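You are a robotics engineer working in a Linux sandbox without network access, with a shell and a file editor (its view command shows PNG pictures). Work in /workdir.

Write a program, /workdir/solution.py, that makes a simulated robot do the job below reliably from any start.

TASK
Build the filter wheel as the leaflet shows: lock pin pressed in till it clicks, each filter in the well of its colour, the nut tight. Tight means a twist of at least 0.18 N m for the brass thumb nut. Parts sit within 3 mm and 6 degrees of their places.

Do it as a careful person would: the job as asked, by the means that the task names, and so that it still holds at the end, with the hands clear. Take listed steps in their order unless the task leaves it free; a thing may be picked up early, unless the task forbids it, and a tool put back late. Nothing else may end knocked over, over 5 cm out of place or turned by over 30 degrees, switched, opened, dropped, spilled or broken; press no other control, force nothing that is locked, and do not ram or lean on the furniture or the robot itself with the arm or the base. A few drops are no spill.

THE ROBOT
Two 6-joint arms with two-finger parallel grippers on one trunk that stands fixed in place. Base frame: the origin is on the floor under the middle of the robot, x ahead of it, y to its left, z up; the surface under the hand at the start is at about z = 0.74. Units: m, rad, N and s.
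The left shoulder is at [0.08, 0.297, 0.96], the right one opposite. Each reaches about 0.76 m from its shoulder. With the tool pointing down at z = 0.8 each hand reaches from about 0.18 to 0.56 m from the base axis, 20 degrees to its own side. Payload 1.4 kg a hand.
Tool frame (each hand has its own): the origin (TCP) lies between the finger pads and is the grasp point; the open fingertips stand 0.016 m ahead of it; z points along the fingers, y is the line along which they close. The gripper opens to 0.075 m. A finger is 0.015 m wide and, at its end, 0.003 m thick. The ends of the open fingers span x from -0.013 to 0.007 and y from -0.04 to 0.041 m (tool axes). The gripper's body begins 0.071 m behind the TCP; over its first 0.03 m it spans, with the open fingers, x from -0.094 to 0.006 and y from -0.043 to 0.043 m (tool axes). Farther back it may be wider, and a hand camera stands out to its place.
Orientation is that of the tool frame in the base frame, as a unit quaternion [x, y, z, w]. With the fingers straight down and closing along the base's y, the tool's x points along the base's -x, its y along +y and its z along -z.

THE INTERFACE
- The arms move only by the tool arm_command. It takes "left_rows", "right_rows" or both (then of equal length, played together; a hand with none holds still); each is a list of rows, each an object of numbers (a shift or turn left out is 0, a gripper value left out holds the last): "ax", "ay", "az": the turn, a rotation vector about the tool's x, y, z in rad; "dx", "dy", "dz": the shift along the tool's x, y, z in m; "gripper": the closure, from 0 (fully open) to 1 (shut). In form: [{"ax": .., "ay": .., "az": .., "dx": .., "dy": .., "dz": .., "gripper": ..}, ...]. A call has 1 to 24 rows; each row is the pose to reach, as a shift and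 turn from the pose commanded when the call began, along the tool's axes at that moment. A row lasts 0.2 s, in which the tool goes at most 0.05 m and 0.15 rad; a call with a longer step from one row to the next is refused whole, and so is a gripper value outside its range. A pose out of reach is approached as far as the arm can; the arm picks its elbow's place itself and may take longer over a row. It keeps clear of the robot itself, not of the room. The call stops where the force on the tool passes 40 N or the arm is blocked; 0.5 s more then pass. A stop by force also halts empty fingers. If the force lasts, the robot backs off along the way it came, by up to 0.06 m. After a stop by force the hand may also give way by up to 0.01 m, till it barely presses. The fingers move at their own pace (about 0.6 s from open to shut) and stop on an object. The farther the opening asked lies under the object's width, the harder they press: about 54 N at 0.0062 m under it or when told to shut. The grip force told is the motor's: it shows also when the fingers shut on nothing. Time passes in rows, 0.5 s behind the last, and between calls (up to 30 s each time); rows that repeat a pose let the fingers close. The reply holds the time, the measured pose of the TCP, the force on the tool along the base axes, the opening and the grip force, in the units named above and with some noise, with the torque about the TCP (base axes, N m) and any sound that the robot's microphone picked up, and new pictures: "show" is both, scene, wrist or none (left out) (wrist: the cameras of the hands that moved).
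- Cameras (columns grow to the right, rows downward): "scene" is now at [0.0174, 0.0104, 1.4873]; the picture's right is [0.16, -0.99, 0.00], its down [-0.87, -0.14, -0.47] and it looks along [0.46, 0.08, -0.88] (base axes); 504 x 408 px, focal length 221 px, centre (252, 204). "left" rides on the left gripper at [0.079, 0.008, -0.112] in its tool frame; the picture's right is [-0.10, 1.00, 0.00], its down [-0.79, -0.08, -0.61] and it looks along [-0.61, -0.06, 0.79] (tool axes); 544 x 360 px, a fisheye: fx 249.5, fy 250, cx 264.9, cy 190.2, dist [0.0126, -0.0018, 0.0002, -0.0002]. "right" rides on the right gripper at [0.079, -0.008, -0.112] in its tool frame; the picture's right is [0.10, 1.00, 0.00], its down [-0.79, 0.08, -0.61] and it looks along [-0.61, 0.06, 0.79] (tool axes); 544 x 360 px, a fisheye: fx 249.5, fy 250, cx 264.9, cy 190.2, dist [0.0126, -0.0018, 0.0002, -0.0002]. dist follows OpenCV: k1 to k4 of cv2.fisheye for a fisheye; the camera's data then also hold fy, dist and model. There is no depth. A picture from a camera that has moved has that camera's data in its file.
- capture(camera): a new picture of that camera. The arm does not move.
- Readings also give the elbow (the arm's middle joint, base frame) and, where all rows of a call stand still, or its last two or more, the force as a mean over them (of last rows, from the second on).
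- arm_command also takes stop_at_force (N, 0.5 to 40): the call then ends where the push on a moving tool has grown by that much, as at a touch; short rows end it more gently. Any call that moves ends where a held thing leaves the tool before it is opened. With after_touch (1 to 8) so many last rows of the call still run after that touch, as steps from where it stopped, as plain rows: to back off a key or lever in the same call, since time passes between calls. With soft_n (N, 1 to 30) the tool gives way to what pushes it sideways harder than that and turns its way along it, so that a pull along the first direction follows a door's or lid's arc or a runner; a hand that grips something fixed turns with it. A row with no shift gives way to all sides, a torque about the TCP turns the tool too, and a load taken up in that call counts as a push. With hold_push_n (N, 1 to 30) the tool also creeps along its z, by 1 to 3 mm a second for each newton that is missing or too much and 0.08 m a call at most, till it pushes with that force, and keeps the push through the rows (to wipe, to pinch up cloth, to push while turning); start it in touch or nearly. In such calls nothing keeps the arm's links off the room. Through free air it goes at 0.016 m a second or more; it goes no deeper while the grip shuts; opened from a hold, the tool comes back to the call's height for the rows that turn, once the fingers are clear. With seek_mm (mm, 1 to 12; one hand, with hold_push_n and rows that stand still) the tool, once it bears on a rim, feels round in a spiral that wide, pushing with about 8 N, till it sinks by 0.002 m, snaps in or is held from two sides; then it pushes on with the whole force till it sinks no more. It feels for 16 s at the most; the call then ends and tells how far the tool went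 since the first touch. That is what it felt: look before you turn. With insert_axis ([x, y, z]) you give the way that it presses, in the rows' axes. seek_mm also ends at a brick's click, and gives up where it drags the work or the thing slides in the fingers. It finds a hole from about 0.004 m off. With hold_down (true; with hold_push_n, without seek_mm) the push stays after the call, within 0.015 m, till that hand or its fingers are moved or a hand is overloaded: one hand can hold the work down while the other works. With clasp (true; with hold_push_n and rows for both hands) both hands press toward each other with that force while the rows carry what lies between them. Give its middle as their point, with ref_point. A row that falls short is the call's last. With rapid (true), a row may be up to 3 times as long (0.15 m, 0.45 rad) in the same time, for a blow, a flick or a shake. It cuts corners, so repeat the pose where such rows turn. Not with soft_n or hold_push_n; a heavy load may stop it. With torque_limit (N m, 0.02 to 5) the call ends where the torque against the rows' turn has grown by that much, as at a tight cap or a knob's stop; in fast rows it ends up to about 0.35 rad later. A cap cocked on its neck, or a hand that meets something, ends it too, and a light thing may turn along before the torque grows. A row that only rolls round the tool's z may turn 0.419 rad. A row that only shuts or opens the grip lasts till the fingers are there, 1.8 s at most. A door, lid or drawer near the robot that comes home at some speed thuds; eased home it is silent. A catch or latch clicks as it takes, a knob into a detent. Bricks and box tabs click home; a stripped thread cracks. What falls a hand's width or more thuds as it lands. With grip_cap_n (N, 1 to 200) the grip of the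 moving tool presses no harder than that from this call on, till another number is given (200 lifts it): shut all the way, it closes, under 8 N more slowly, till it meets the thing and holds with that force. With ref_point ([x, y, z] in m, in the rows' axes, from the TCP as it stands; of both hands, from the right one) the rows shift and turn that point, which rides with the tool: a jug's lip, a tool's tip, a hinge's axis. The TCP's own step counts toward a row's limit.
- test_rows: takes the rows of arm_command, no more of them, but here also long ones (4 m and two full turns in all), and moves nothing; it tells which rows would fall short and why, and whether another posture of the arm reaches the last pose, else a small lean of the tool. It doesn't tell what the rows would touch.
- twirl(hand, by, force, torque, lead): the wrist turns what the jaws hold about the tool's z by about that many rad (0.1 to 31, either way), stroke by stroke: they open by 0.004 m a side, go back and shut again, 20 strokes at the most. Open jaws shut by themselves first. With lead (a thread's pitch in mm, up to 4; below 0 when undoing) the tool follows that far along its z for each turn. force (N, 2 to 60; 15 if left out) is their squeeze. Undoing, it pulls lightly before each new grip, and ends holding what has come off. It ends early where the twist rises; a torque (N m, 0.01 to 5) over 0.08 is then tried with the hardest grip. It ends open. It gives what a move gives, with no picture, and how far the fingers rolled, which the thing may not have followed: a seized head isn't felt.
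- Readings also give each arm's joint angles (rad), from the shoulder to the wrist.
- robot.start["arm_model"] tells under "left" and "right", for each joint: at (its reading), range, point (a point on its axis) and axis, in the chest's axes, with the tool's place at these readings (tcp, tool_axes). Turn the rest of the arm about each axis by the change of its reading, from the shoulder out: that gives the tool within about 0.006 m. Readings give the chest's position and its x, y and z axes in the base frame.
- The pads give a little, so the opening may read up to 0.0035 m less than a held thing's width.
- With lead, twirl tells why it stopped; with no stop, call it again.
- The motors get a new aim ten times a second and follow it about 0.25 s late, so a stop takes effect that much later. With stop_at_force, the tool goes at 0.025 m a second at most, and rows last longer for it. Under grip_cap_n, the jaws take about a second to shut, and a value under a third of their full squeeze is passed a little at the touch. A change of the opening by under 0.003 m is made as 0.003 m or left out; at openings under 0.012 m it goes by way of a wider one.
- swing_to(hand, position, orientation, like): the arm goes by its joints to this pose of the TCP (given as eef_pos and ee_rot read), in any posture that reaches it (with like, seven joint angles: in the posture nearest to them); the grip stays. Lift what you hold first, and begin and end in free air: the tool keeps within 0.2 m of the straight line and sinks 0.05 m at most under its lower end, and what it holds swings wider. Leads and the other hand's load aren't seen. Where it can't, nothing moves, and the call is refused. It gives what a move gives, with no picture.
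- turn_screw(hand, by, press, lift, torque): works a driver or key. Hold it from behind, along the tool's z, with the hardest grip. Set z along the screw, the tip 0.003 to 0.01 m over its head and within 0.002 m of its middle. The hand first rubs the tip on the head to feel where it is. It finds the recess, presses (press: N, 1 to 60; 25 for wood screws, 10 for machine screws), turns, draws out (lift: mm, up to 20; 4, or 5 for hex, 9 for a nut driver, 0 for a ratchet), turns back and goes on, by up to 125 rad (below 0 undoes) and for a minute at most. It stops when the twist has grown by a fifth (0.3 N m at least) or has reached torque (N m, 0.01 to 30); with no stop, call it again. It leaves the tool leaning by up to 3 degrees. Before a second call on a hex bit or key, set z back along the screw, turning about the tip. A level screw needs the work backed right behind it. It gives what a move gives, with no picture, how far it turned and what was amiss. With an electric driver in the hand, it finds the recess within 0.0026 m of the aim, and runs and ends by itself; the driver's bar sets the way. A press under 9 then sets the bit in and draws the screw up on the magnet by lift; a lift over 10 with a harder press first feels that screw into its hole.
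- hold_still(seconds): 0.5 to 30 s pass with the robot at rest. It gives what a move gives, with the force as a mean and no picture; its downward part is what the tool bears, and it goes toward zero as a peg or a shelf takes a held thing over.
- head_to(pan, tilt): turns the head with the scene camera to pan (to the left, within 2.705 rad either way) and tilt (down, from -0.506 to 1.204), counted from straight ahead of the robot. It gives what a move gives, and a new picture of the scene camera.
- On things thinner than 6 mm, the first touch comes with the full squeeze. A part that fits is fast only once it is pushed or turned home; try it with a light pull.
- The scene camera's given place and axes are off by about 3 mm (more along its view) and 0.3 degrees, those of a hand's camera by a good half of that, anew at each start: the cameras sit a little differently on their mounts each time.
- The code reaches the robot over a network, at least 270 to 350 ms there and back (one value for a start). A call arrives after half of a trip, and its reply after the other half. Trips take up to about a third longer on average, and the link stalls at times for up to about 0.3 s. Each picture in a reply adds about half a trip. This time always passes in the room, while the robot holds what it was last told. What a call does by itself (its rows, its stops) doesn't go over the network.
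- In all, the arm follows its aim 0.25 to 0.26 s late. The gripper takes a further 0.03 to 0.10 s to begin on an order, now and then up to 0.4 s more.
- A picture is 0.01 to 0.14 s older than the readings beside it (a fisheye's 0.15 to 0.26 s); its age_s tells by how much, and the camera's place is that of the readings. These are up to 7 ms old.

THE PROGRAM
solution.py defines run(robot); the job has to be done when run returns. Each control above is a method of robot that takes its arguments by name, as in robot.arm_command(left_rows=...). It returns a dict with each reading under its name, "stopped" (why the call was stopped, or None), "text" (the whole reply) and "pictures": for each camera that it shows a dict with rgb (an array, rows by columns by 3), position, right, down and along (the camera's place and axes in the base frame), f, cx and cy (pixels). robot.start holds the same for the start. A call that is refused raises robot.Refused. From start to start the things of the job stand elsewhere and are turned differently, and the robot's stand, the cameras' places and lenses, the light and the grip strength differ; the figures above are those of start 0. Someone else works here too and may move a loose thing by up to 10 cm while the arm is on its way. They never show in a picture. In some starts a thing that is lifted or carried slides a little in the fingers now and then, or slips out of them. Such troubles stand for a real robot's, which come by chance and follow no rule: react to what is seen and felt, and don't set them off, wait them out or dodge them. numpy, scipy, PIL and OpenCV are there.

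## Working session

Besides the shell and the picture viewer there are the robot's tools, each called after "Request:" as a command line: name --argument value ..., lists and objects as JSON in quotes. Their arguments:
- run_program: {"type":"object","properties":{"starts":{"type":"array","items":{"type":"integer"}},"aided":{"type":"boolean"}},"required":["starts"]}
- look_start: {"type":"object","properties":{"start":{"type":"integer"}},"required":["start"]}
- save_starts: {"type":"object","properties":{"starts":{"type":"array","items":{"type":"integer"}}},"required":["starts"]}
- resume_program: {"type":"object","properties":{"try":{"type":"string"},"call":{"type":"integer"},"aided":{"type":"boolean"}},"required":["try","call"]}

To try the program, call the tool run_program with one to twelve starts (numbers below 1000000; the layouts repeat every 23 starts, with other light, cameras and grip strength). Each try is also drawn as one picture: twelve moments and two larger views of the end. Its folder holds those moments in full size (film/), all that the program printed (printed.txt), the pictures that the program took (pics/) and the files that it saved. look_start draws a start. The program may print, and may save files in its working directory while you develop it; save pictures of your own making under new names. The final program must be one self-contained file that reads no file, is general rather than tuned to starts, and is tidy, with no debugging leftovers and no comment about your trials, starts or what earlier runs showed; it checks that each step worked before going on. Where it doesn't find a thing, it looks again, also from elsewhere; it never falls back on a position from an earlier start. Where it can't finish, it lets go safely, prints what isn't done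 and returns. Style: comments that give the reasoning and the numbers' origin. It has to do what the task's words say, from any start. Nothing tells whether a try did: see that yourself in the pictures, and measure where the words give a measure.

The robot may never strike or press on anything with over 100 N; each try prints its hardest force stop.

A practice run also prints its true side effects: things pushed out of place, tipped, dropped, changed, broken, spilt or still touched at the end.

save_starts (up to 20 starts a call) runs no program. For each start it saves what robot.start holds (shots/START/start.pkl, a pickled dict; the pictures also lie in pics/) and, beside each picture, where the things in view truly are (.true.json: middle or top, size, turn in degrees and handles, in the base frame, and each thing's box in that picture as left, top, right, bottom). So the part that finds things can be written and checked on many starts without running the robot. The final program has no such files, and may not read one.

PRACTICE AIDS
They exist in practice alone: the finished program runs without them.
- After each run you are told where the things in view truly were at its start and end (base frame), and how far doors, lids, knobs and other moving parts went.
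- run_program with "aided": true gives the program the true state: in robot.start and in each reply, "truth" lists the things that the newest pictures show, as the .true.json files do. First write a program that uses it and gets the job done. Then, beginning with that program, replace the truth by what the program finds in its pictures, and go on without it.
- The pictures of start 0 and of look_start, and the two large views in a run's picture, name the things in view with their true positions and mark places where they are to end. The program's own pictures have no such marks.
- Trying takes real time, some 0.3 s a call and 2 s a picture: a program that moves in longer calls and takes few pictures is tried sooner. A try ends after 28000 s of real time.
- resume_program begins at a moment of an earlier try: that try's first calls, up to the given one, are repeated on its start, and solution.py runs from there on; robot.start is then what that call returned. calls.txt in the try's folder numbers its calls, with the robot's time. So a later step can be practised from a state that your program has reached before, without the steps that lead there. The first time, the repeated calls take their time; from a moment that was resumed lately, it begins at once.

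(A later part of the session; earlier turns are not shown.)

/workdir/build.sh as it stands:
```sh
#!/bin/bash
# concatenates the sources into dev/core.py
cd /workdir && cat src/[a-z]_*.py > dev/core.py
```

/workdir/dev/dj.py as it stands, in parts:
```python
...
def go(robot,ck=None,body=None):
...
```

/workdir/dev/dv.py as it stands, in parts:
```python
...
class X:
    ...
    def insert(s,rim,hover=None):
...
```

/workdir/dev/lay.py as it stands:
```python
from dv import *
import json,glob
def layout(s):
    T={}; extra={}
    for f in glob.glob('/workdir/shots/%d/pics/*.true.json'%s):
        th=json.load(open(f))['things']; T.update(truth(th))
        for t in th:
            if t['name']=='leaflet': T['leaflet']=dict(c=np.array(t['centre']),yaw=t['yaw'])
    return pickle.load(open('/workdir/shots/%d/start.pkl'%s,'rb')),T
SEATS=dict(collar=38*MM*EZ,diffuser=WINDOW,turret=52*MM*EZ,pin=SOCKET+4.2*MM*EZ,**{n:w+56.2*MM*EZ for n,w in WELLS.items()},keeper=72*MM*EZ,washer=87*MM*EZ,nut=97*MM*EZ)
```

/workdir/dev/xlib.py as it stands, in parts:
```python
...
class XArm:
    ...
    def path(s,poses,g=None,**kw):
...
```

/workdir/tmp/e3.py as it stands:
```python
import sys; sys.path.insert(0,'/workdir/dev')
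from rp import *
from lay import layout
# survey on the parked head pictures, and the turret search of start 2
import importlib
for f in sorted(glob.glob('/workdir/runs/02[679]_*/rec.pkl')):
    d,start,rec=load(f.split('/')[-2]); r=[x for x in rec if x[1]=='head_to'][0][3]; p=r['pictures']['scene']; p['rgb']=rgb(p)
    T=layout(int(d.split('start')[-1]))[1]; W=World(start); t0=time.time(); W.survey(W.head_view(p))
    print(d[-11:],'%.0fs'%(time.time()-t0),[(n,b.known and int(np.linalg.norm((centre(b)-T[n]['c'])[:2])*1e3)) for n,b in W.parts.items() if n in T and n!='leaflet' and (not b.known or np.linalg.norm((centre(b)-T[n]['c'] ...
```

```bash
cd /workdir && cat src/f_job.py
```

```text
# ---------------------------------------------------------------- the job

# In the leaflet's order: where each part's underside belongs, in the lamp's axes, and the heights
# above that (mm) at which it has to pass a rim: the stud's end at 104 mm, the spindle's shoulder
# and the turret's hub at 86, the window's rim, the tab, and the wells' rings.
SEATS = {'collar': (38 * MM * EZ, (66, 48)),
         'diffuser': (WINDOW, (3,)),
         'turret': (52 * MM * EZ, (52, 34)),
         'pin': (SOCKET + 4 * MM * EZ, (14,)),
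         **{name: (well + 56.2 * MM * EZ, (4.8,)) for name, well in WELLS.items()},
         'keeper': (72 * MM * EZ, (14,)),
         'washer': (87 * MM * EZ, (17,)),
         'nut': (102.5 * MM * EZ, (1.5,))}      # where it meets the thread
NUT_HOME = 97 * MM
# The lead-ins take a part from about 2 mm off. If it stays on a rim, it is tried that far aside.
DODGES = [np.zeros(3)] * 2 + [polar(2 * MM, angle * DEG) for angle in (0, 180, 90, 270)]


class Job:
    def __init__(self, robot):
        self.robot, self.world = robot, World(robot.start)
        self.arms = [Arm(robot, self.world, side) for side in ('left', 'right')]
        self.arm, self.parts = self.arms[0], self.world.parts
        self.lamp, self.done = self.parts['lamp'], []

    def use(self, arm):
        """One arm works at a time; the other waits at its side."""
        for other in self.arms:
            if other is not arm:
                other.park()
        self.arm = arm
        return arm

    # ------------------------------------------------------------ finding things

    def overview(self, pan=0.15, tilt=1.0):
        self.use(None)
        return self.world.head_view(self.robot.head_to(pan=pan, tilt=tilt)['pictures']['scene'])

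    def peer(self, point, distance, aside=0.0):
        """Look at a point with the nearer hand's camera; None if neither can."""
        for arm in sorted(self.arms, key=lambda arm: np.linalg.norm(point - arm.chain.shoulder)):
            pose = arm.vantage(point, distance, aside)
            if pose:
                self.use(arm).travel(*pose, opening=0.075, look=True)
                return arm.view
        return None

    def lookouts(self, near):
        """(view, centre, reach) for a search: around a point, then with the head, then all over."""
        top, edge = self.world.table.pose()[0][2], self.parts['floor'].pose()[0][0]
        if near is not None:
            near = np.r_[near[:2], top]
            yield self.peer(near, 0.33), near, 0.13
        yield self.overview(), np.array([0.55, 0.1, top]), np.array([0.55 - edge, 0.6])
        for y, x in itertools.product((0.5, 0.28, 0.06, -0.16, -0.38), (edge + 0.1, edge + 0.32)):
            yield self.peer(np.array([x, y, top]), 0.33), np.array([x, y, top]), 0.13

    def locate(self, part):
        """Search for a part, and make sure of each find from close by."""
        near = part.pose()[0] if part.known else None
        part.known, tried = False, []
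        for view, centre, reach in self.lookouts(near):
            finds = self.world.search(view, part, centre, reach) if view else []
            for find in finds[:4]:
                if find.score > 0.45 and all(np.linalg.norm((find.place - old)[:2]) > 0.025 for old in tried):
                    tried.append(find.place)
                    if self.inspect(part, find):
                        return
        raise Trouble(f'the {part.name} is nowhere to be seen')

    def inspect(self, part, find):
        """Have a close look at a find. Tells whether the part's place is known after that."""
        world, distance = self.world, 0.2 + part.span
        world.lay(part, *find[1:])
        point = part.point(part.middle)
        view = self.peer(point, distance)
        part.known = False
        finds = world.search(view, part, point, 0.04) if view else []
        if not finds or finds[0].score < 0.6:
            return False
        world.lay(part, *finds[0][1:])
        world.observe(view)
        name = world.identify(view, part)
        if name != part.name:
            world.exchange(part, self.parts[name])
            return part.known
        if part.name == 'pin':
            world.face_pin(view)
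        if finds[0].tilt or finds[0].place[2]:      # one view leaves its height or its axis in doubt
            for aside in (0.7, -0.7):
                self.peer(part.point(part.middle), distance, aside)
        return True

    def confirm(self, part):
        if self.arm.seen.get(part.name, 1) < 0.45:
            raise Lost(part)

    def mistaken(self, part, name):
        if name != part.name:
            self.world.exchange(part, self.parts[name])
            raise Trouble(f'that is the {name}, not the {part.name}')

    # ------------------------------------------------------------ carrying a part

    def seat(self, part):
        name = part.name
        return Rest(self.lamp.point(SEATS[name][0] + waist(name)), 0.0, YAWS, waist(name)[2] - GRIPS[name].clear)

    def offset(self, part):
        """From its seat to the part, in the lamp's axes."""
        return (part.point(waist(part.name)) - self.seat(part).middle) @ self.lamp.pose()[1]

    def clamp(self, part, stand):
        """Bring the open fingers to the pose that stand() gives, and shut them on the part."""
        arm = self.arm
        arm.send(arm.easing(*stand()), look=True)
        miss = stand()[0] - arm.hand.pose()[0]
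        if np.linalg.norm(miss) > 2 * MM:
            arm.send(arm.easing(*stand()))
            if np.linalg.norm(stand()[0] - arm.hand.pose()[0]) > 4 * MM:
                arm.blocked.append(stand())
                raise Lost(part)
        arm.stay(opening=0)
        # The pads give by up to 3.5 mm.
        if not -4.5 * MM < arm.hand.opening - GRIPS[part.name].width < 1.5 * MM:
            if part.name == 'collar' and -3 * MM < arm.hand.opening - GRIPS['nut'].width < 0:
                self.mistaken(part, 'nut')
            raise Lost(part)
        self.world.grasp(part, arm.hand)
        arm.held = part

    def pick(self, part, leg):
        arm, name = self.use(leg.arm), part.name

        def stand(up=0.0):
            axis, yaw = part.pose()[1][:, 2], leg.start_yaw
            if len(leg.start.yaws) == 1:
                yaw = heading(-axis * leg.start.tilt)
            p, R = tool_pose(leg.hold, part.point(waist(name)), axis_of(yaw, leg.start.tilt), yaw)
            return p + up * EZ, R

        arm.travel(*stand(0.06), opening=GRIPS[name].width + 2 * PLAY, look=True)
        self.confirm(part)
        self.mistaken(part, self.world.identify(arm.view, part))
        if np.linalg.norm(part.point(waist(name)) - leg.start.middle) > 15 * MM:
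            raise Trouble(f'the {name} needs another grip')
        arm.send(arm.line(*stand(0.025)), look=True)
        self.confirm(part)
        self.clamp(part, stand)
        arm.stay(look=True)
        arm.rise(0.03, look=True)

    def hold(self):
        """The held part's middle and axis in the tool's axes."""
        p, R = self.arm.held.local()
        return p + R @ waist(self.arm.held.name), R[:, 2]

    def lower(self, rows, p, R, force=2.5):
        """After these rows go on down to a pose, and bear on what is there."""
        arm = self.arm
        end = arm.pushing(arm.joints(p, R), -force * EZ)
        count = 5 + int(np.linalg.norm(arm.chain.forward(end)[0] - arm.chain.forward(rows[-1])[0]) / 0.008)
        arm.send(rows + list(np.linspace(rows[-1], end, count + 1)[1:]), look=True)

    def release(self):
        """Slacken first: a tense arm would jump when the jaws open."""
        arm = self.arm
        arm.send(arm.paced([arm.hand.q], 0.02))
        part = arm.let_go()
        arm.stay(opening=GRIPS[part.name].width + 2 * PLAY)
        return part

    def set_down(self, rest, yaw):
        """Put the held part on the table."""
        arm, part = self.arm, self.arm.held

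        def over(up):
            return tool_pose(self.hold(), rest.middle + up * EZ, axis_of(yaw, rest.tilt), yaw)

        arm.travel(*over(0.025), look=True)
        self.lower(arm.easing(*over(3 * MM)), *over(0), force=1.5)
        self.release()
        place = part.point(waist(part.name)) * [1, 1, 0]
        self.world.lay(part, place, heading(part.pose()[1][:, 0]) if rest.tilt == 0 else yaw, rest.tilt)
        arm.stay(look=True)
        arm.rise(0.05, look=True)

    def insert(self, part, yaw):
        """Thread the held part past each rim on the way to its seat."""
        arm, gates = self.arm, np.array(SEATS[part.name][1]) * MM

        def over(up, aside=np.zeros(3)):
            return tool_pose(self.hold(), self.seat(part).middle + up * EZ + aside, EZ, yaw)

        arm.travel(*over(gates[0] + 0.022), look=True)
        self.confirm(self.lamp)
        for gate in gates:
            for dodge in DODGES:
                arm.send(arm.easing(*over(gate + 9 * MM, dodge)), look=True)
                self.confirm(self.lamp)
                self.lower(arm.easing(*over(gate + 0.5 * MM, dodge)), *over(max(gate - 6 * MM, 0), dodge))
                miss = self.offset(part)
                if miss[2] < max(gate - 2.4 * MM, 2.2 * MM) and np.linalg.norm(miss[:2]) < 2.6 * MM:
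                    break
            else:
                raise Trouble(f'the {part.name} stays on a rim')
        if part.name == 'pin':
            # The turret turns along with the pin, so the socket can only be missed along that arc.
            for dodge in np.array([0, 1.5, -1.5, 3, -3]) * MM:
                if self.press_pin():
                    return
                aside = dodge * self.lamp.pose()[1][:, 1]
                self.lower(arm.easing(*over(11.5 * MM, aside)), *over(6 * MM, aside))
            raise Trouble('the pin misses the socket')
        if gates[-1] > 6 * MM:
            self.lower(arm.line(*over(2 * MM), stride=0.008), *over(0))

    def press_pin(self):
        """Push harder and harder, till the pin clicks. Each push ends within its call: a soft arm
        that is left far behind its aim counts as blocked."""
        arm, rest = self.arm, self.arm.aim
        for force in (14, 19, 24, 29, 34):
            peak = arm.pushing(arm.hand.q, -force * EZ)
            rows = arm.paced([peak], 0.04)
            arm.send(rows + [peak] * 2 + rows[-2::-1] + [rest], look=True)
            if 'snap' in arm.reply['text']:
                return True
            if self.offset(arm.held)[2] > 8 * MM:
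                return False
        raise Trouble('the pin does not click')

    def seated(self, part):
        miss = self.offset(part)
        return self.arm.seen.get(part.name, 0) > 0.4 and np.linalg.norm(miss) < 2 * MM

    def fix(self, part, height=None):
        """A seated part is one with the lamp from now on; only the turret's turn matters."""
        place, spin = SEATS[part.name][0].copy(), heading(self.lamp.pose()[1].T @ part.pose()[1][:, 0])
        place[2] = height or place[2]
        part.loose = spreads(1, 1, 1, 2)
        part.put(self.lamp, place, rot(spin * EZ), spreads(0.3, 0.3, 0.2, 1))

    def slide(self, part, way):
        """Draw a part over the table with a fingertip on its top."""
        arm, R, shift = way
        tip = R @ lowest(hull(0), R)
        self.use(arm).travel(crown(part) - tip + 0.05 * EZ, R, opening=0.06, look=True)
        self.confirm(part)
        arm.send(arm.line(crown(part) - tip + 0.025 * EZ, R), look=True)
        self.confirm(part)
        arm.stay(opening=0)
        p = crown(part) - tip
        self.lower(arm.easing(p + 3 * MM * EZ, R), p, R, force=4)
        part.known = False
        arm.send(arm.paced([arm.pushing(q, -4 * EZ) for q in arm.straight((p, R), (p + shift, R))], 0.006))
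        part.p, part.known = part.p + (arm.hand.pose()[0] - p) * [1, 1, 0], True
        self.world.belief.loosen(part.slot, part.loose)
        arm.rise(0.04)
        arm.stay(opening=0.06, look=True)

    def bring(self, part):
        """Take a part one leg of its way. Tells whether it has reached its seat."""
        planner, seat = Planner(self.arms, part), self.seat(part)
        leg = planner.route(seat)
        if leg is None:
            way = planner.slide(seat)
            if way is None:
                raise Trouble(f'the {part.name} is out of reach')
            self.slide(part, way)
            return False
        self.pick(part, leg)
        if leg.end is not seat:
            self.set_down(leg.end, leg.end_yaw)
            return False
        self.insert(part, leg.end_yaw)
        self.fix(self.release())
        self.arm.rise(0.045, look=True)
        if not self.seated(part):
            self.fix(part)
            self.peer(seat.middle, 0.2)
            if not self.seated(part):
                raise Lost(part)
        self.fix(part)
        return True

    # ------------------------------------------------------------ turning a seated part

    def turner(self, part):
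        """The range of yaw for turning a part about the spindle, and the pose for each yaw."""
        rest = self.seat(part)._replace(middle=part.point(waist(part.name)))
        arm, hold, low, high = Planner(self.arms, part).sweep(rest)
        self.use(arm)

        def stand(yaw, up=0.0):
            height = part.pose()[0][2] - self.lamp.pose()[0][2] if arm.held is None else self.height
            self.height = height
            return tool_pose(hold, self.lamp.point((height + up) * EZ + waist(part.name)), EZ, yaw)

        return low, high, stand

    def arc(self, stand, first, last, stride):
        yaws = np.linspace(first, last, 2 + int(abs(last - first) / 0.1))[1:]
        return self.arm.paced([self.arm.joints(*stand(yaw)) for yaw in yaws], stride)

    def align_turret(self):
        """Turn the turret by its hub till the tab's hole is over the socket: 0.4 degrees is 0.6 mm."""
        turret = self.parts['turret']

        def miss():
            return -heading(self.lamp.pose()[1].T @ turret.pose()[1][:, 0])

        for _ in range(8):
            if abs(miss()) < 0.4 * DEG:
                return
            low, high, stand = self.turner(turret)
            arm, turn = self.arm, np.clip(miss(), low - high + 0.1, high - low - 0.1)
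            yaw, last = (low + high - turn) / 2, abs(turn - miss()) < 1e-6
            arm.travel(*stand(yaw, 0.03), opening=GRIPS['turret'].width + 2 * PLAY, look=True)
            self.confirm(self.lamp)
            self.clamp(turret, lambda: stand(yaw))
            for _ in range(4):
                arm.send(self.arc(stand, yaw, yaw + turn, 0.025), look=True)
                yaw, turn = yaw + turn, miss()
                if not last or abs(turn) < 0.2 * DEG or abs(turn) > 0.1:
                    break
            self.fix(self.release())
            arm.rise(0.04, look=True)
        raise Trouble('the tab does not come over the socket')

    def tighten_nut(self):
        """Run the nut down, stroke by stroke, and tighten it.

        The wrist's friction reads as up to 0.1 N m, so a reading of 0.28 proves the 0.18 asked for.
        The aim is a reading of 0.36; at about 0.5 the pads would slip on the knurl."""
        nut = self.parts['nut']
        low, high, stand = self.turner(nut)
        arm, opening, turned = self.arm, GRIPS['nut'].width + 2 * PLAY, 0.0
        arm.travel(*stand(high, 0.03), opening=opening, look=True)
        self.confirm(self.lamp)

        def twist():
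            return arm.reply[arm.side + '_ft_torque'][2]

        # The thread has a pitch of 1 mm, so 5.5 turns are expected.
        while turned < 9 * 2 * np.pi:
            self.clamp(nut, lambda: stand(high))
            yaw, near = low + 0.3 * (high - low > 1), self.height < NUT_HOME + 1.5 * MM
            arm.send(self.arc(stand, high, yaw, 0.02 if near else 0.04), torque_limit=0.2)
            yaw = high + wrap(heading(arm.hand.pose()[1][:, 1]) - heading(stand((high + low) / 2)[1][:, 1])) - (high - low) / 2
            most = twist()
            if most > 0.13 or arm.reply['stopped']:
                for _ in range(8):
                    if most > 0.36 or yaw < low:
                        break
                    arm.send(self.arc(stand, yaw, yaw - 4 * DEG, 0.02))
                    yaw, most = yaw - 4 * DEG, max(most, twist())
            turned += high - yaw
            self.release()
            self.fix(nut, max(self.height - (high - yaw) / (2 * np.pi) * MM, NUT_HOME))
            if most > 0.28:
                arm.rise(0.045, look=True)
                return
            arm.send(self.arc(stand, yaw, high, 0.04))
        raise Trouble('the nut does not get tight')

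    # ------------------------------------------------------------ the whole

    def recover(self, trouble):
        """After a mishap: get the hand free and empty, and find what has gone astray."""
        arm = self.arm
        arm.send(arm.paced([arm.hand.q], 0.02))
        if not arm.held:
            arm.stay(opening=max(arm.hand.opening + 2 * PLAY, 0.04))
        arm.rise(0.04)
        if arm.held:
            planner = Planner([arm], arm.held)
            for spot, tilt in itertools.product(planner.spots(arm.hand.pose()[0]), (0, 90, -90, 180)):
                name = arm.held.name
                rest = Rest(spot + underside(name, abs(tilt) * DEG) * EZ, tilt * DEG, YAWS, 0)
                stance = (tilt or name != 'pin') and planner.stance(arm, self.hold(), rest)
                if stance:
                    self.set_down(rest, stance[1])
                    break
            else:
                raise Trouble('there is no place to put the part down')
        if isinstance(trouble, Lost):
            self.locate(trouble.part)

    def persist(self, step, *arguments):
        """Repeat a step till it tells that it is done."""
        trouble, setbacks = None, 0
        for _ in range(14):
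            try:
                if trouble:
                    self.recover(trouble)
                    trouble = None
                if step(*arguments) is not False:
                    return
            except Trouble as error:
                trouble, setbacks = error, setbacks + 1
                print('Setback:', error)
                if setbacks > 6:
                    break
        raise Trouble(str(trouble or 'it takes too many steps'))

    def fit(self, part):
        for needed in (self.lamp, part):
            if not needed.known:
                self.locate(needed)
        if part.name == 'pin':
            self.peer(part.point(part.middle), 0.2)
            self.confirm(part)
            self.world.face_pin(self.arm.view)
        return self.bring(part)

    def build(self):
        if not self.lamp.known:
            self.world.survey(self.overview())
        for name in SEATS:
            if name not in self.done:
                self.persist(self.fit, self.parts[name])
                if name == 'turret':
                    self.persist(self.align_turret)
                if name == 'nut':
                    self.persist(self.tighten_nut)
                self.done.append(name)
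        self.use(None)


def run(robot):
    job = Job(robot)
    try:
        job.build()
    except Trouble as error:
        print('Not done:', ', '.join(name for name in SEATS if name not in job.done), '-', error)
```

```bash
cd /workdir && ./build.sh && cat > solution.py <<'EOF'
import sys; sys.path.insert(0,'/workdir/dev')
from dj import *
def run(robot): go(robot)
EOF
cp solution.py dev/stub.py; cat dev/dv.py | head -60; cat L; OMP_NUM_THREADS=1 timeout 500 python tmp/e3.py 2>&1 | tail -30
```

```text
import sys,pickle,time; sys.path.insert(0,'/workdir/dev')
from core import *
from show import montage
np.set_printoptions(linewidth=200,suppress=True,precision=2)
NAMES={'filter viewer lamp':'lamp','filter turret':'turret','brass collar':'collar','opal diffuser':'diffuser','lock pin':'pin','pin holder':'holder','keeper ring':'keeper','thick washer':'washer','brass thumb nut':'nut',**{c+' filter cell':c for c in TINTS}}
def truth(T):
    o={}
    for t in T:
        if t['name'] in NAMES:
            n=NAMES[t['name']]; c=np.array(t['centre'],float)
            if n=='turret': c=c-polar(.01,t['yaw']*DEG)
            if n=='lamp': c=c-polar(.002,t['yaw']*DEG)
            o[n]=dict(c=c,yaw=t['yaw'],tilt=t['tilt'],z=t['foot_top_z'])
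    return o
MID=dict(lamp=52,turret=17,collar=7,diffuser=6,pin=17,holder=10,keeper=7,washer=5,nut=7.5,**{c:8 for c in TINTS})
def centre(b): return b.point(MID[b.name]*MM*EZ)
def overlay(W,view,rgb,s=2,label=None):
    im=cv2.resize(np.ascontiguousarray(rgb[...,::-1]),None,fx=s,fy=s,interpolation=cv2.INTER_CUBIC)
    for b,(o,miss,trust) in getattr(W,'last',{}).items():
        p,R=b.pose()
        for u,m,t in zip(view.project(p+o[0]@R.T),miss,trust):
            c=(255,0,0) if t<.3 else (0,255,0) if abs(m)<.6 else (0,0,255)
            x,y=np.round((u+.5)*s-.5).astype(int); cv2.circle(im,(int(x),int(y)),1 if s>2 else 0,c,-1)
    if label: cv2.putText(im,str(label),(4,20),0,0.6,(0,0,255),2)
    return im
class Log:
    """Wraps the robot: logs every call, keeps the truth and the pictures."""
    def __init__(s,robot):
        s.r=robot; s.f=open('log.txt','a'); s.start=robot.start; s.Refused=robot.Refused; s.T=truth(robot.start.get('truth') or []); s.n=0; s.rec=[]
    def say(s,*a): print(*a,file=s.f,flush=True)
    def __getattr__(s,name):
        fn=getattr(s.r,name)
        def call(**kw):
            r=fn(**kw); s.n+=1
            if isinstance(r,dict):
                s.now=truth(r.get('truth') or []); s.T.update(s.now)
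                txt=' | '.join(l for l in r['text'].split('\n') if l.strip() and 'joints allow' not in l and not l.startswith(('left_','right_','chest','head pan','t:','truth','pictures')))
                o={k:(len(v) if k.endswith('rows') else v) for k,v in kw.items()}
                side='left' if 'left_rows' in kw or kw.get('hand')=='left' else 'right'
                o.pop('show',0); o.pop('insert_axis',0); o.pop('position',0); o.pop('orientation',0); o.pop('like',0); o.pop('hand',0)
                s.say('  #%d'%s.n,name.replace('arm_command',''),*['%s=%s'%(k.replace('_rows',''),v) for k,v in o.items()],'t',r.get('t'),'F',r.get(side+'_ft_force'),'open',r.get(side+'_opening'),r.get(side+'_finger_force'),'STOP %s'%r['stopped'] if r.get('stopped') else '',txt[:600])
            return r
        return call
def lay_truth(W,T):
    for n,b in W.parts.items():
        if n in T: W.lay(b,T[n]["c"]*[1,1,0]-(polar(.007,T[n]["yaw"]*DEG) if n=="pin" else 0),T[n]["yaw"]*DEG,90*DEG*(n=="pin"))
class X:
    """Experiment harness."""
    def __init__(s,robot):
        s.robot=Log(robot); s.say=s.robot.say; s.W=World(robot.start); s.arms=[Arm(s.robot,s.W,k) for k in('left','right')]; s.P=s.W.parts; s.lamp=s.P['lamp']
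    def note(s,tag=''):
        a=s.arm; r=a.reply; s.robot.rec.append((tag,a.side,a.aim.copy(),a.hand.q.copy(),r.get(a.side+'_mean force') or r[a.side+'_ft_force'],r[a.side+'_ft_torque'])); pickle.dump(s.robot.rec,open('rec.pkl','wb'))
    def begin(s):
        for a in s.arms: a.park()
        v=s.W.head_view(s.robot.head_to(pan=.15,tilt=1.0)['pictures']['scene']); s.W.find_table_edge(v); lay_truth(s.W,s.robot.T); s.W.observe(v)
    def err(s,n): return ((centre(s.P[n])-s.robot.T[n]['c'])*1e3).round(1)
    def rel(s,n,seat=np.zeros(3)):
        T=s.robot.T; return (rot(-T['lamp']['yaw']*DEG*EZ)@(T[n]['c']-T['lamp']['c']*[1,1,0]-TABLE*EZ-MID[n]*MM*EZ)*1e3-seat*1e3).round(1),T[n]['tilt'],round(wrap((T[n]['yaw']-T['lamp']['yaw'])*DEG)/DEG),'' if n in s.robot.now else 'old'
    def pick(s,name,seat,how=None):
        part=s.P[name]; w=GRIPS[name][0]*MM; say=s.say
#!/bin/bash
# prints a run's log without plain calls; -a keeps them
f=$(ls -d /workdir/runs/$1* | head -1)/log.txt
if [ "$2" = -a ]; then cut -c1-220 $f; else grep -v -E '^  #[0-9]+ ' $f | cut -c1-200; grep -E '^  #[0-9]+ .*(STOP|heard)' $f | cut -c1-200; fi
/026_start2 7s [] leaf [708. 193.] ['0.51'] min (0.82, 'turret')
/027_start1 7s [] leaf [669. 200.] ['0.49'] min (0.79, 'washer')
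027_start10 7s [] leaf False [] min (0.81, 'pin')
027_start16 7s [] leaf [731. 193.] ['0.48'] min (0.76, 'diffuser')
/027_start2 7s [] leaf [708. 193.] ['0.51'] min (0.83, 'diffuser')
/027_start5 7s [] leaf [680. 189.] ['0.51'] min (0.79, 'turret')
/027_start9 7s [] leaf [624.  30.] ['0.52'] min (0.82, 'pin')
/029_start2 7s [] leaf [708. 193.] ['0.51'] min (0.83, 'diffuser')
```

Request:
run_program --starts '[2,1,5,9]' --aided true

```text
start 2: the program ran to its end; ended at 662 s after 211 calls; force stops 0; side effects: none; picture: runs/030_start2/film.png
truly, at the start (base frame, m): filter viewer lamp middle [0.469, 0.117, 0.792], turned 169.0 degrees; opal diffuser middle [0.354, 0.337, 0.746], turned 56.0 degrees; brass collar middle [0.464, 0.552, 0.747], turned -87.0 degrees; filter turret middle [0.53, 0.427, 0.757], turned 15.0 degrees; red filter cell middle [0.415, -0.052, 0.748], turned -152.0 degrees; orange filter cell middle [0.476, -0.035, 0.748], turned -92.0 degrees; yellow filter cell middle [0.568, -0.081, 0.748], turned -156.0 degrees; green filter cell middle [0.387, -0.133, 0.748], turned 177.0 degrees; blue filter cell middle [0.461, -0.112, 0.748], turned 121.0 degrees; purple filter cell middle [0.676, -0.091, 0.748], turned -174.0 degrees; keeper ring middle [0.521, -0.343, 0.747], turned 155.0 degrees; thick washer middle [0.353, -0.21, 0.745], turned 20.0 degrees; brass thumb nut middle [0.48, -0.251, 0.747], turned 30.0 degrees; lock pin middle [0.339, 0.266, 0.747], turned -160.0 degrees; pin holder middle [0.375, 0.475, 0.75], turned -90.0 degrees
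truly, at the end (base frame, m): filter viewer lamp middle [0.469, 0.117, 0.792], turned 169.0 degrees; filter turret middle [0.461, 0.118, 0.809], turned 169.0 degrees; red filter cell middle [0.415, -0.052, 0.748], turned -152.0 degrees; orange filter cell middle [0.476, -0.035, 0.748], turned -92.0 degrees; yellow filter cell middle [0.568, -0.081, 0.748], turned -156.0 degrees; green filter cell middle [0.387, -0.133, 0.748], turned 177.0 degrees; blue filter cell middle [0.461, -0.112, 0.748], turned 121.0 degrees; purple filter cell middle [0.676, -0.091, 0.748], turned -174.0 degrees; keeper ring middle [0.521, -0.343, 0.747], turned 155.0 degrees; thick washer middle [0.353, -0.21, 0.745], turned 20.0 degrees; brass thumb nut middle [0.48, -0.251, 0.747], turned 30.0 degrees
TROUBLE the pin is nowhere to be seen 3

start 1: the program ran to its end; ended at 1009 s after 311 calls; force stops 0; side effects: turret pin is still touched; picture: runs/030_start1/film.png
truly, at the start (base frame, m): filter viewer lamp middle [0.438, 0.213, 0.792], turned -95.0 degrees; opal diffuser middle [0.27, 0.183, 0.746], turned -63.0 degrees; brass collar middle [0.309, 0.366, 0.747], turned -36.0 degrees; filter turret middle [0.483, 0.491, 0.757], turned 67.0 degrees; red filter cell middle [0.595, 0.216, 0.748], turned 74.0 degrees; orange filter cell middle [0.551, -0.207, 0.748], turned -45.0 degrees; yellow filter cell middle [0.451, -0.075, 0.748], turned 27.0 degrees; green filter cell middle [0.431, -0.193, 0.748], turned -157.0 degrees; blue filter cell middle [0.285, -0.097, 0.748], turned 112.0 degrees; purple filter cell middle [0.558, 0.018, 0.748], turned -178.0 degrees; keeper ring middle [0.363, 0.014, 0.747], turned -66.0 degrees; thick washer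 middle [0.264, -0.02, 0.745], turned -53.0 degrees; brass thumb nut middle [0.352, -0.115, 0.747], turned 110.0 degrees; lock pin middle [0.287, 0.434, 0.747], turned 34.0 degrees; pin holder middle [0.325, 0.525, 0.75], turned -90.0 degrees
truly, at the end (base frame, m): filter viewer lamp middle [0.438, 0.213, 0.792], turned -95.0 degrees; opal diffuser middle [0.387, 0.219, 0.784], turned -43.0 degrees; filter turret middle [0.437, 0.204, 0.809], turned -94.0 degrees; red filter cell middle [0.595, 0.216, 0.748], turned 74.0 degrees; orange filter cell middle [0.551, -0.207, 0.748], turned -45.0 degrees; yellow filter cell middle [0.451, -0.075, 0.748], turned 27.0 degrees; green filter cell middle [0.431, -0.193, 0.748], turned -157.0 degrees; blue filter cell middle [0.285, -0.097, 0.748], turned 112.0 degrees; purple filter cell middle [0.558, 0.018, 0.748], turned -178.0 degrees; keeper ring middle [0.363, 0.014, 0.747], turned -66.0 degrees; thick washer middle [0.264, -0.02, 0.745], turned -53.0 degrees; brass thumb nut middle [0.352, -0.115, 0.747], turned 110.0 degrees; lock pin middle [0.43, 0.127, 0.803], turned -178.0 degrees; leaflet middle [0.745, 0.184, 0.873], turned -92.0 degrees
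TROUBLE stopped in row 13 (left hand): the arm was blocked; the commanded pose is now the measured one 3

start 5: the program ran to its end; ended at 846 s after 251 calls; force stops 0; side effects: turret pin is still touched; picture: runs/030_start5/film.png
truly, at the start (base frame, m): filter viewer lamp middle [0.443, 0.115, 0.792], turned -178.0 degrees; opal diffuser middle [0.339, 0.282, 0.746], turned -82.0 degrees; brass collar middle [0.407, 0.318, 0.747], turned -17.0 degrees; filter turret middle [0.531, 0.324, 0.757], turned -3.0 degrees; red filter cell middle [0.388, -0.031, 0.748], turned -87.0 degrees; orange filter cell middle [0.587, 0.045, 0.748], turned 63.0 degrees; yellow filter cell middle [0.4, -0.092, 0.748], turned 171.0 degrees; green filter cell middle [0.372, -0.366, 0.748], turned 54.0 degrees; blue filter cell middle [0.596, -0.108, 0.748], turned 32.0 degrees; purple filter cell middle [0.449, -0.034, 0.748], turned 108.0 degrees; keeper ring middle [0.505, -0.322, 0.747], turned -157.0 degrees; thick washer middle [0.626, -0.237, 0.745], turned 112.0 degrees; brass thumb nut middle [0.44, -0.215, 0.747], turned -27.0 degrees; lock pin middle [0.364, 0.481, 0.747], turned 163.0 degrees; pin holder middle [0.375, 0.425, 0.75], turned -90.0 degrees
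truly, at the end (base frame, m): filter viewer lamp middle [0.443, 0.115, 0.792], turned -178.0 degrees; filter turret middle [0.435, 0.116, 0.809], turned 178.0 degrees; red filter cell middle [0.388, -0.031, 0.748], turned -87.0 degrees; orange filter cell middle [0.587, 0.045, 0.748], turned 63.0 degrees; yellow filter cell middle [0.4, -0.092, 0.748], turned 171.0 degrees; green filter cell middle [0.372, -0.366, 0.748], turned 54.0 degrees; blue filter cell middle [0.596, -0.108, 0.748], turned 32.0 degrees; purple filter cell middle [0.449, -0.034, 0.748], turned 108.0 degrees; keeper ring middle [0.505, -0.322, 0.747], turned -157.0 degrees; thick washer middle [0.626, -0.237, 0.745], turned 112.0 degrees; brass thumb nut middle [0.44, -0.215, 0.747], turned -27.0 degrees; lock pin middle [0.359, 0.112, 0.813], turned 126.0 degrees; pin holder middle [0.375, 0.425, 0.75], turned -90.0 degrees; leaflet middle [0.759, 0.176, 0.873], turned -91.0 degrees
TROUBLE the pin stays on a rim 3

start 9: the program ran to its end; ended at 906 s after 262 calls; force stops 0; side effects: none; picture: runs/030_start9/film.png
truly, at the start (base frame, m): filter viewer lamp middle [0.417, 0.133, 0.792], turned 153.0 degrees; opal diffuser middle [0.296, 0.386, 0.746], turned 54.0 degrees; brass collar middle [0.402, 0.557, 0.747], turned -92.0 degrees; filter turret middle [0.49, 0.398, 0.757], turned 8.0 degrees; red filter cell middle [0.383, -0.209, 0.748], turned -104.0 degrees; orange filter cell middle [0.399, -0.303, 0.748], turned 140.0 degrees; yellow filter cell middle [0.41, -0.081, 0.748], turned 1.0 degrees; green filter cell middle [0.325, -0.332, 0.748], turned 49.0 degrees; blue filter cell middle [0.534, -0.172, 0.748], turned -180.0 degrees; purple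 filter cell middle [0.542, -0.092, 0.748], turned 65.0 degrees; keeper ring middle [0.325, -0.05, 0.747], turned -90.0 degrees; thick washer middle [0.474, -0.131, 0.745], turned 90.0 degrees; brass thumb nut middle [0.483, -0.047, 0.747], turned 74.0 degrees; lock pin middle [0.297, 0.584, 0.747], turned -158.0 degrees; pin holder middle [0.325, 0.475, 0.75], turned -90.0 degrees
truly, at the end (base frame, m): filter viewer lamp middle [0.278, 0.224, 0.792], turned 130.0 degrees; filter turret middle [0.273, 0.231, 0.809], turned 130.0 degrees; red filter cell middle [0.383, -0.209, 0.748], turned -104.0 degrees; orange filter cell middle [0.399, -0.303, 0.748], turned 140.0 degrees; yellow filter cell middle [0.41, -0.081, 0.748], turned 1.0 degrees; green filter cell middle [0.325, -0.332, 0.748], turned 49.0 degrees; blue filter cell middle [0.534, -0.172, 0.748], turned -180.0 degrees; purple filter cell middle [0.542, -0.092, 0.748], turned 65.0 degrees; keeper ring middle [0.325, -0.05, 0.747], turned -90.0 degrees; thick washer middle [0.474, -0.131, 0.745], turned 90.0 degrees; brass thumb nut middle [0.483, -0.047, 0.747], turned 74.0 degrees; pin holder middle [0.325, 0.475, 0.75], turned -90.0 degrees
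TROUBLE the pin is nowhere to be seen 3
```

```bash
cd /workdir; for s in 2 1; do echo == $s; ./L 030_start$s | grep -v "confirm #" | cut -c1-170; done
```

```text
== 2
FIT collar #3 err [-4.  1. -0.]
 pick left merit 2.2 tilt 0>0 to [0.47 0.12 0.78]
  lifted #10 lean 9 open 22.8 agr 0.62 err [-2.8  1.3  0. ] tilt 1 true 1
  above #14 bel [ 0.1  0.6 76.6] t0 true [ 0.8  0.8 77. ] t2 agr 0.55 lamp 0.82
  lower #15 bel [ 1.6 -0.6 55.9] t0 true [ 2. -0. 57.] t3 agr 0.54 lamp 0.82
  above #16 bel [ 0.5 -0.7 56.5] t0 true [ 1.  -0.2 57. ] t3 agr 0.53 lamp 0.83
  lower #17 bel [-0.3  0.  38.2] t0 true [-0.2  0.6 39. ] t3 agr 0.51 lamp 0.82
  above #17 bel [-0.3  0.  38.2] t0 true [-0.2  0.6 39. ] t3 agr 0.51 lamp 0.82
  lower #18 bel [-0.3  0.  -0.2] t0 true [-0.2  0.6  1. ] t3 agr 0.58 lamp 0.79
  seated True #21 bel [ 0.4 -0.2 -0.3] t0 true [-0.2  0.6  0. ] t0 agr 0.69 lamp 0.82
FIT diffuser #21 err [-2.  1. -0.]
 pick left merit 2.3 tilt 0>0 to [0.48 0.17 0.78]
  lifted #29 lean -0 open 34.4 agr 0.48 err [-2.5  1.9 -0.8] tilt 0 true 0
  above #32 bel [ 0.2 -0.2 11.7] t1 true [-0.  -0.4 12. ] t0 agr 0.73 lamp 0.78
  lower #33 bel [-0.   0.2  1.2] t0 true [-0.2  0.6  1. ] t1 agr 0.77 lamp 0.77
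  seated True #36 bel [-0.1 -0.3  0.1] t0 true [-0.  -0.4  0. ] t0 agr 0.89 lamp 0.82
FIT turret #36 err [-3.  1. -0.]
 pick left merit 3.0 tilt 0>0 to [0.47 0.12 0.81]
  lifted #44 lean 8 open 29.2 agr 0.81 err [-2.   1.9  0.5] tilt 2 true 2
  above #47 bel [ 2.4 -0.3 54.8] t1 true [ 2.1 -0.2 55. ] t1 agr 0.74 lamp 0.79
  lower #48 bel [ 1.9 -0.9 36.8] t1 true [ 2.1 -0.2 37. ] t1 agr 0.73 lamp 0.78
  above #49 bel [ 1.9 -0.8 35.6] t1 true [ 2.1 -0.2 36. ] t1 agr 0.74 lamp 0.78
  lower #50 bel [-0.  -0.2 18.9] t0 true [-0.   0.4 20. ] t0 agr 0.73 lamp 0.75
  above #50 bel [-0.  -0.2 18.9] t0 true [-0.   0.4 20. ] t0 agr 0.73 lamp 0.75
  lower #51 bel [-0.1 -0.2 -1. ] t0 true [-0.   0.4  0. ] t0 agr 0.74 lamp 0.77
  seated True #54 bel [ 0.1 -0.2 -0.5] t0 true [-0.   0.4  0. ] t0 agr 0.73 lamp 0.76
 aligned #65 true 0.0
FIT pin #65 err [-1.  2. -0.]
 pick left merit 1.3 tilt -90>0 to [0.38 0.13 0.81]
  lifted #76 lean -34 open 12.4 agr 0.75 err [-1.1  1.3 -0.2] tilt 89 true 90
  above #79 bel [ 0.3 -0.1 20.6] t2 true [-0.5  0.3 20. ] t3 agr 0.68 lamp 0.83
  lower #80 bel [ 0.4 -0.1  9.7] t0 true [-0.5  0.3 10. ] t1 agr 0.65 lamp 0.82
>> Setback: the pin does not click
RECOVER #89 the pin does not click
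  above #94 bel [  87.2 -105.6  -40.2] t87 true [ 91.1 -99.  -36. ] t83 agr 0.74 lamp 0.81
  lower #95 bel [  92.  -104.8  -54.9] t90 true [ 95.9 -97.1 -51. ] t88 agr 0.70 lamp 0.82
FIT pin #99 err [260.  79. 694.]
>> Setback: the pin is not where it was
RECOVER #102 the pin is not where it was
 LOCATE pin {'c': array([0.04, 0.18, 0.05]), 'yaw': 99.0, 'tilt': 90, 'z': [0.043, 0.062]}
>> Setback: the pin is nowhere to be seen
RECOVER #124 the pin is nowhere to be seen
FIT pin #127 err False
 LOCATE pin {'c': array([0.04, 0.18, 0.05]), 'yaw': 99.0, 'tilt': 90, 'z': [0.043, 0.062]}
  inspect #137 Find(score=np.float32(0.45942435), place=array([0.71, 0.  , 0.  ]), yaw=np.float64(1.3962634015954636), tilt=1.5707963267948966)
>> Setback: the pin is nowhere to be seen
RECOVER #144 the pin is nowhere to be seen
FIT pin #147 err False
 LOCATE pin {'c': array([0.04, 0.18, 0.05]), 'yaw': 99.0, 'tilt': 90, 'z': [0.043, 0.062]}
>> Setback: the pin is nowhere to be seen
RECOVER #162 the pin is nowhere to be seen
FIT pin #165 err False
 LOCATE pin {'c': array([0.04, 0.18, 0.05]), 'yaw': 99.0, 'tilt': 90, 'z': [0.043, 0.062]}
>> Setback: the pin is nowhere to be seen
RECOVER #182 the pin is nowhere to be seen
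FIT pin #185 err False
 LOCATE pin {'c': array([0.04, 0.18, 0.05]), 'yaw': 99.0, 'tilt': 90, 'z': [0.043, 0.062]}
>> Setback: the pin is nowhere to be seen
END TROUBLE the pin is nowhere to be seen done 3 calls 211 real 941 | tur [0.  0.5 0. ] t0 pur [-195.9  190.7  -56.2] t0 blu [ 11.2 200.3 -56.2] t0 gre [ 34.8 209.1 -56.2
  #99  left=9 t 322.6 F [0.1, -0.2, -1.2] open 0.0236 0.1  heard: thud
== 1
FIT collar #3 err [2. 3. 1.]
 pick left merit 2.3 tilt 0>0 to [0.44 0.22 0.79]
  lifted #10 lean -0 open 22.7 agr 0.64 err [ 0.3  2.  -0.8] tilt 1 true 0
  above #13 bel [ 0.1 -0.3 74. ] t0 true [ 1.  -0.1 74. ] t1 agr 0.49 lamp 0.85
  lower #14 bel [ 0.2  0.1 57.2] t0 true [ 1.  -0.1 58. ] t1 agr 0.53 lamp 0.85
  above #15 bel [ 0.  -1.  56.1] t0 true [ 1.1 -1.1 56. ] t2 agr 0.54 lamp 0.85
  lower #16 bel [-0.   0.  39.7] t1 true [ 1.  -0.1 40. ] t1 agr 0.51 lamp 0.86
  above #16 bel [-0.   0.  39.7] t1 true [ 1.  -0.1 40. ] t1 agr 0.51 lamp 0.86
  lower #17 bel [-0.2  0.  -0.3] t0 true [ 0.  -0.2  0. ] t2 agr 0.61 lamp 0.85
  seated True #20 bel [-0.1  0.  -0. ] t0 true [ 0.  -0.2  0. ] t0 agr 0.68 lamp 0.85
FIT diffuser #20 err [ 0.  2. -0.]
 pick left merit 2.4 tilt 0>0 to [0.39 0.22 0.78]
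  lifted #28 lean -1 open 34.3 agr 0.58 err [-0.4  1.4  0.1] tilt 0 true 0
  above #31 bel [-0.6 -0.  12.2] t0 true [ 0.6 -0.3 13. ] t1 agr 0.73 lamp 0.84
  lower #32 bel [0.1 0.6 1. ] t0 true [0.5 0.7 2. ] t1 agr 0.74 lamp 0.85
  seated True #35 bel [-0.1 -0.1 -0. ] t0 true [0.5 0.7 0. ] t0 agr 0.84 lamp 0.84
FIT turret #35 err [-0.  1. -0.]
 pick left merit 3.1 tilt 0>0 to [0.44 0.22 0.81]
  lifted #43 lean -1 open 29.4 agr 0.73 err [-0.3  1.8  0.6] tilt 1 true 1
  above #46 bel [ 0.7 -1.3 54.8] t0 true [ 0.9 -1.4 55. ] t0 agr 0.74 lamp 0.78
  lower #47 bel [ 0.1 -0.5 39.8] t0 true [ 0.8 -0.4 40. ] t0 agr 0.75 lamp 0.80
  above #48 bel [-0.1 -1.2 37.5] t0 true [ 0.9 -1.4 38. ] t0 agr 0.75 lamp 0.78
  lower #49 bel [-0.  -0.3 20.9] t0 true [ 0.8 -0.4 22. ] t0 agr 0.77 lamp 0.78
  above #49 bel [-0.  -0.3 20.9] t0 true [ 0.8 -0.4 22. ] t0 agr 0.77 lamp 0.78
  lower #50 bel [ 0.1  0.1 -0.7] t0 true [ 0.8 -0.4  0. ] t0 agr 0.79 lamp 0.81
  seated True #53 bel [ 0.1  0.1 -0.3] t0 true [ 0.8 -0.4  0. ] t0 agr 0.75 lamp 0.78
 aligned #67 true 0.0
FIT pin #67 err [-0.  2.  0.]
 pick left merit 1.5 tilt 90>90 to [0.29 0.34 0.75]
  lifted #80 lean -12 open 12.6 agr 0.72 err [-1.2  1.3  0.5] tilt 91 true 90
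  above #83 bel [-198.6 -159.6  -34.3] t90 true [-191.2 -162.8  -26. ] t88 agr 0.71 lamp 0.82
  lower #84 bel [-198.8 -161.5  -60.4] t90 true [-191.  -164.8  -52. ] t88 agr 0.65 lamp 0.81
FIT pin #88 err [-0.  2.  0.]
 pick left merit 1.5 tilt -90>0 to [0.43 0.13 0.81]
  lifted #101 lean -37 open 12.9 agr 0.75 err [-1.3  1.9 -0.2] tilt 92 true 90
  above #105 bel [ 0.1 -0.8 21.6] t1 true [-0.5 -2.6 22. ] t1 agr 0.77 lamp 0.78
  lower #106 bel [-0.1  0.1  9.7] t1 true [ 0.4 -0.5 10. ] t3 agr 0.70 lamp 0.71
>> Setback: stopped in row 13 (left hand): the arm was blocked; the commanded pose is now the measured one
RECOVER #110 stopped in row 13 (left hand): the arm was blocked; the commanded pose is now the measured one
  above #117 bel [   1.1 -142.5  -33.1] t88 true [  -4.3 -142.4  -25. ] t86 agr 0.73 lamp 0.82
  lower #118 bel [   2.  -141.   -60.2] t90 true [  -3.4 -141.3  -52. ] t87 agr 0.72 lamp 0.81
FIT pin #122 err [-2.  1.  0.]
 pick left merit 1.5 tilt -90>0 to [0.43 0.13 0.81]
  lifted #134 lean -31 open 12.6 agr 0.73 err [-1.4  0.6  0.7] tilt 89 true 90
  above #138 bel [-1.  -0.5 22.2] t2 true [-0.6 -0.6 22. ] t3 agr 0.79 lamp 0.78
  lower #139 bel [-0.3 -1.8 10.3] t2 true [ 0.5 -1.5 10. ] t4 agr 0.74 lamp 0.71
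  press False 1 #140 bel [ 0.  -1.3 10.1] t0 true [ 0.5 -1.5 10. ] t4 agr 0.74 lamp 0.71
  above #140 bel [ 0.  -1.3 10.1] t0 true [ 0.5 -1.5 10. ] t4 agr 0.74 lamp 0.71
  lower #141 bel [-0.1  0.4  7.8] t1 true [1.3 0.6 7. ] t3 agr 0.73 lamp 0.71
>> Setback: stopped in row 11 (left hand): the arm was blocked; the commanded pose is now the measured one
RECOVER #147 stopped in row 11 (left hand): the arm was blocked; the commanded pose is now the measured one
  above #154 bel [   1.3 -141.5  -34. ] t91 true [  -4.5 -140.4  -27. ] t94 agr 0.75 lamp 0.80
  lower #155 bel [   2.4 -142.6  -57.9] t89 true [  -4.4 -141.4  -51. ] t93 agr 0.74 lamp 0.80
FIT pin #159 err [-1.  2.  0.]
 pick left merit 1.5 tilt -90>0 to [0.43 0.13 0.81]
  lifted #170 lean -37 open 12.6 agr 0.75 err [-0.4  1.6  0.2] tilt 92 true 90
  above #174 bel [-1.4 -0.2 22. ] t2 true [-1.5 -1.6 22. ] t1 agr 0.79 lamp 0.79
  lower #175 bel [-0.3 -0.4 10.5] t1 true [ 0.4 -0.5 11. ] t4 agr 0.74 lamp 0.72
>> Setback: stopped in row 12 (left hand): the arm was blocked; the commanded pose is now the measured one
RECOVER #179 stopped in row 12 (left hand): the arm was blocked; the commanded pose is now the measured one
  above #186 bel [   1.  -141.8  -33.3] t90 true [  -4.3 -142.4  -26. ] t81 agr 0.74 lamp 0.82
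  lower #187 bel [   1.8 -141.3  -58.4] t88 true [  -4.3 -142.4  -52. ] t81 agr 0.75 lamp 0.81
FIT pin #191 err [-1.  1.  0.]
 pick left merit 1.5 tilt -90>0 to [0.43 0.13 0.81]
  lifted #203 lean -30 open 12.6 agr 0.74 err [-0.7  1.   0.3] tilt 89 true 90
  above #207 bel [-1.5 -1.5 21.9] t1 true [-0.6 -0.6 21. ] t2 agr 0.81 lamp 0.76
  lower #208 bel [-1.  -2.3 10.1] t2 true [ 0.5 -1.5 10. ] t4 agr 0.77 lamp 0.70
  press False 1 #209 bel [-0.6 -1.6  9.9] t1 true [ 0.5 -1.5 10. ] t4 agr 0.74 lamp 0.70
  above #209 bel [-0.6 -1.6  9.9] t1 true [ 0.5 -1.5 10. ] t4 agr 0.74 lamp 0.70
  lower #210 bel [-0.7 -0.4  8. ] t1 true [0.3 0.5 8. ] t2 agr 0.72 lamp 0.73
>> Setback: stopped in row 14 (left hand): the arm was blocked; the commanded pose is now the measured one
RECOVER #214 stopped in row 14 (left hand): the arm was blocked; the commanded pose is now the measured one
  above #221 bel [  -0.3 -143.3  -33.1] t91 true [  -6.3 -142.6  -27. ] t93 agr 0.74 lamp 0.80
  lower #222 bel [   1.2 -143.   -57. ] t90 true [  -5.4 -141.5  -51. ] t91 agr 0.74 lamp 0.80
FIT pin #226 err [-1.  2.  0.]
 pick left merit 1.5 tilt -90>0 to [0.43 0.13 0.81]
  lifted #237 lean -37 open 12.3 agr 0.75 err [-0.3  0.8 -0.1] tilt 91 true 90
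  above #241 bel [-0.5 -2.1 21.5] t0 true [-0.4 -3.5 21. ] t2 agr 0.77 lamp 0.78
  lower #242 bel [-0.7 -1.2  9.6] t0 true [-0.5 -1.6 10. ] t7 agr 0.71 lamp 0.72
>> Setback: stopped in row 12 (left hand): the arm was blocked; the commanded pose is now the measured one
RECOVER #246 stopped in row 12 (left hand): the arm was blocked; the commanded pose is now the measured one
  above #253 bel [   0.1 -142.8  -33.3] t90 true [  -6.3 -142.6  -26. ] t83 agr 0.74 lamp 0.80
  lower #254 bel [   2.4 -141.9  -58.6] t87 true [  -3.4 -141.3  -52. ] t82 agr 0.72 lamp 0.79
FIT pin #258 err [-1.  0.  0.]
 pick left merit 1.5 tilt -90>0 to [0.43 0.13 0.81]
  lifted #269 lean -37 open 12.6 agr 0.75 err [-0.5  0.6 -0.6] tilt 92 true 90
  above #273 bel [-0.1  0.2 22.1] t2 true [-0.5 -1.6 22. ] t1 agr 0.79 lamp 0.79
  lower #274 bel [-0.5 -0.8 10. ] t1 true [-0.5 -1.6 10. ] t5 agr 0.72 lamp 0.70
>> Setback: stopped in row 12 (left hand): the arm was blocked; the commanded pose is now the measured one
RECOVER #278 stopped in row 12 (left hand): the arm was blocked; the commanded pose is now the measured one
  above #285 bel [   1.4 -141.9  -31.9] t88 true [  -5.3 -142.5  -24. ] t83 agr 0.76 lamp 0.82
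  lower #286 bel [   1.9 -141.1  -59.5] t89 true [  -4.3 -142.4  -52. ] t85 agr 0.75 lamp 0.80
FIT pin #290 err [-0.  1.  0.]
 pick left merit 1.5 tilt -90>0 to [0.43 0.13 0.81]
  lifted #301 lean -34 open 12.6 agr 0.76 err [-0.1  0.8  0.7] tilt 89 true 90
  above #305 bel [-0.6 -0.3 21.8] t2 true [ 0.4 -0.5 22. ] t3 agr 0.78 lamp 0.78
  lower #306 bel [-0.6 -0.6  9.8] t1 true [ 0.4 -0.5 10. ] t1 agr 0.72 lamp 0.72
>> Setback: stopped in row 13 (left hand): the arm was blocked; the commanded pose is now the measured one
END TROUBLE stopped in row 13 (left hand): the arm was blocked; the commanded pose is now the measured one done 3 calls 311 real 1600 | col [ 1.  -0.1  0. ] t0 dif [0.5 0
  #110  left=24 t 368.0 F [-6.2, 4.3, 9.9] open 0.0129 60.0 STOP stopped in row 13 (left hand): the arm was blocked; the commanded pose is now the measured one left hand 
  #147  left=24 t 490.4 F [-7.4, 5.0, 9.9] open 0.0126 59.9 STOP stopped in row 11 (left hand): the arm was blocked; the commanded pose is now the measured one left hand 
  #179  left=24 t 590.5 F [-5.0, 3.9, 8.9] open 0.0126 60.1 STOP stopped in row 12 (left hand): the arm was blocked; the commanded pose is now the measured one left hand 
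  #214  left=24 t 706.0 F [-5.9, 3.8, 9.1] open 0.0126 60.1 STOP stopped in row 14 (left hand): the arm was blocked; the commanded pose is now the measured one left hand 
  #246  left=24 t 806.4 F [-5.6, 4.2, 9.8] open 0.0126 59.8 STOP stopped in row 12 (left hand): the arm was blocked; the commanded pose is now the measured one left hand 
  #278  left=24 t 907.0 F [-5.3, 4.7, 8.3] open 0.0126 59.6 STOP stopped in row 12 (left hand): the arm was blocked; the commanded pose is now the measured one left hand 
  #310  left=24 t 1007.5 F [-4.6, 4.0, 8.2] open 0.0126 60.2 STOP stopped in row 13 (left hand): the arm was blocked; the commanded pose is now the measured one left hand
```

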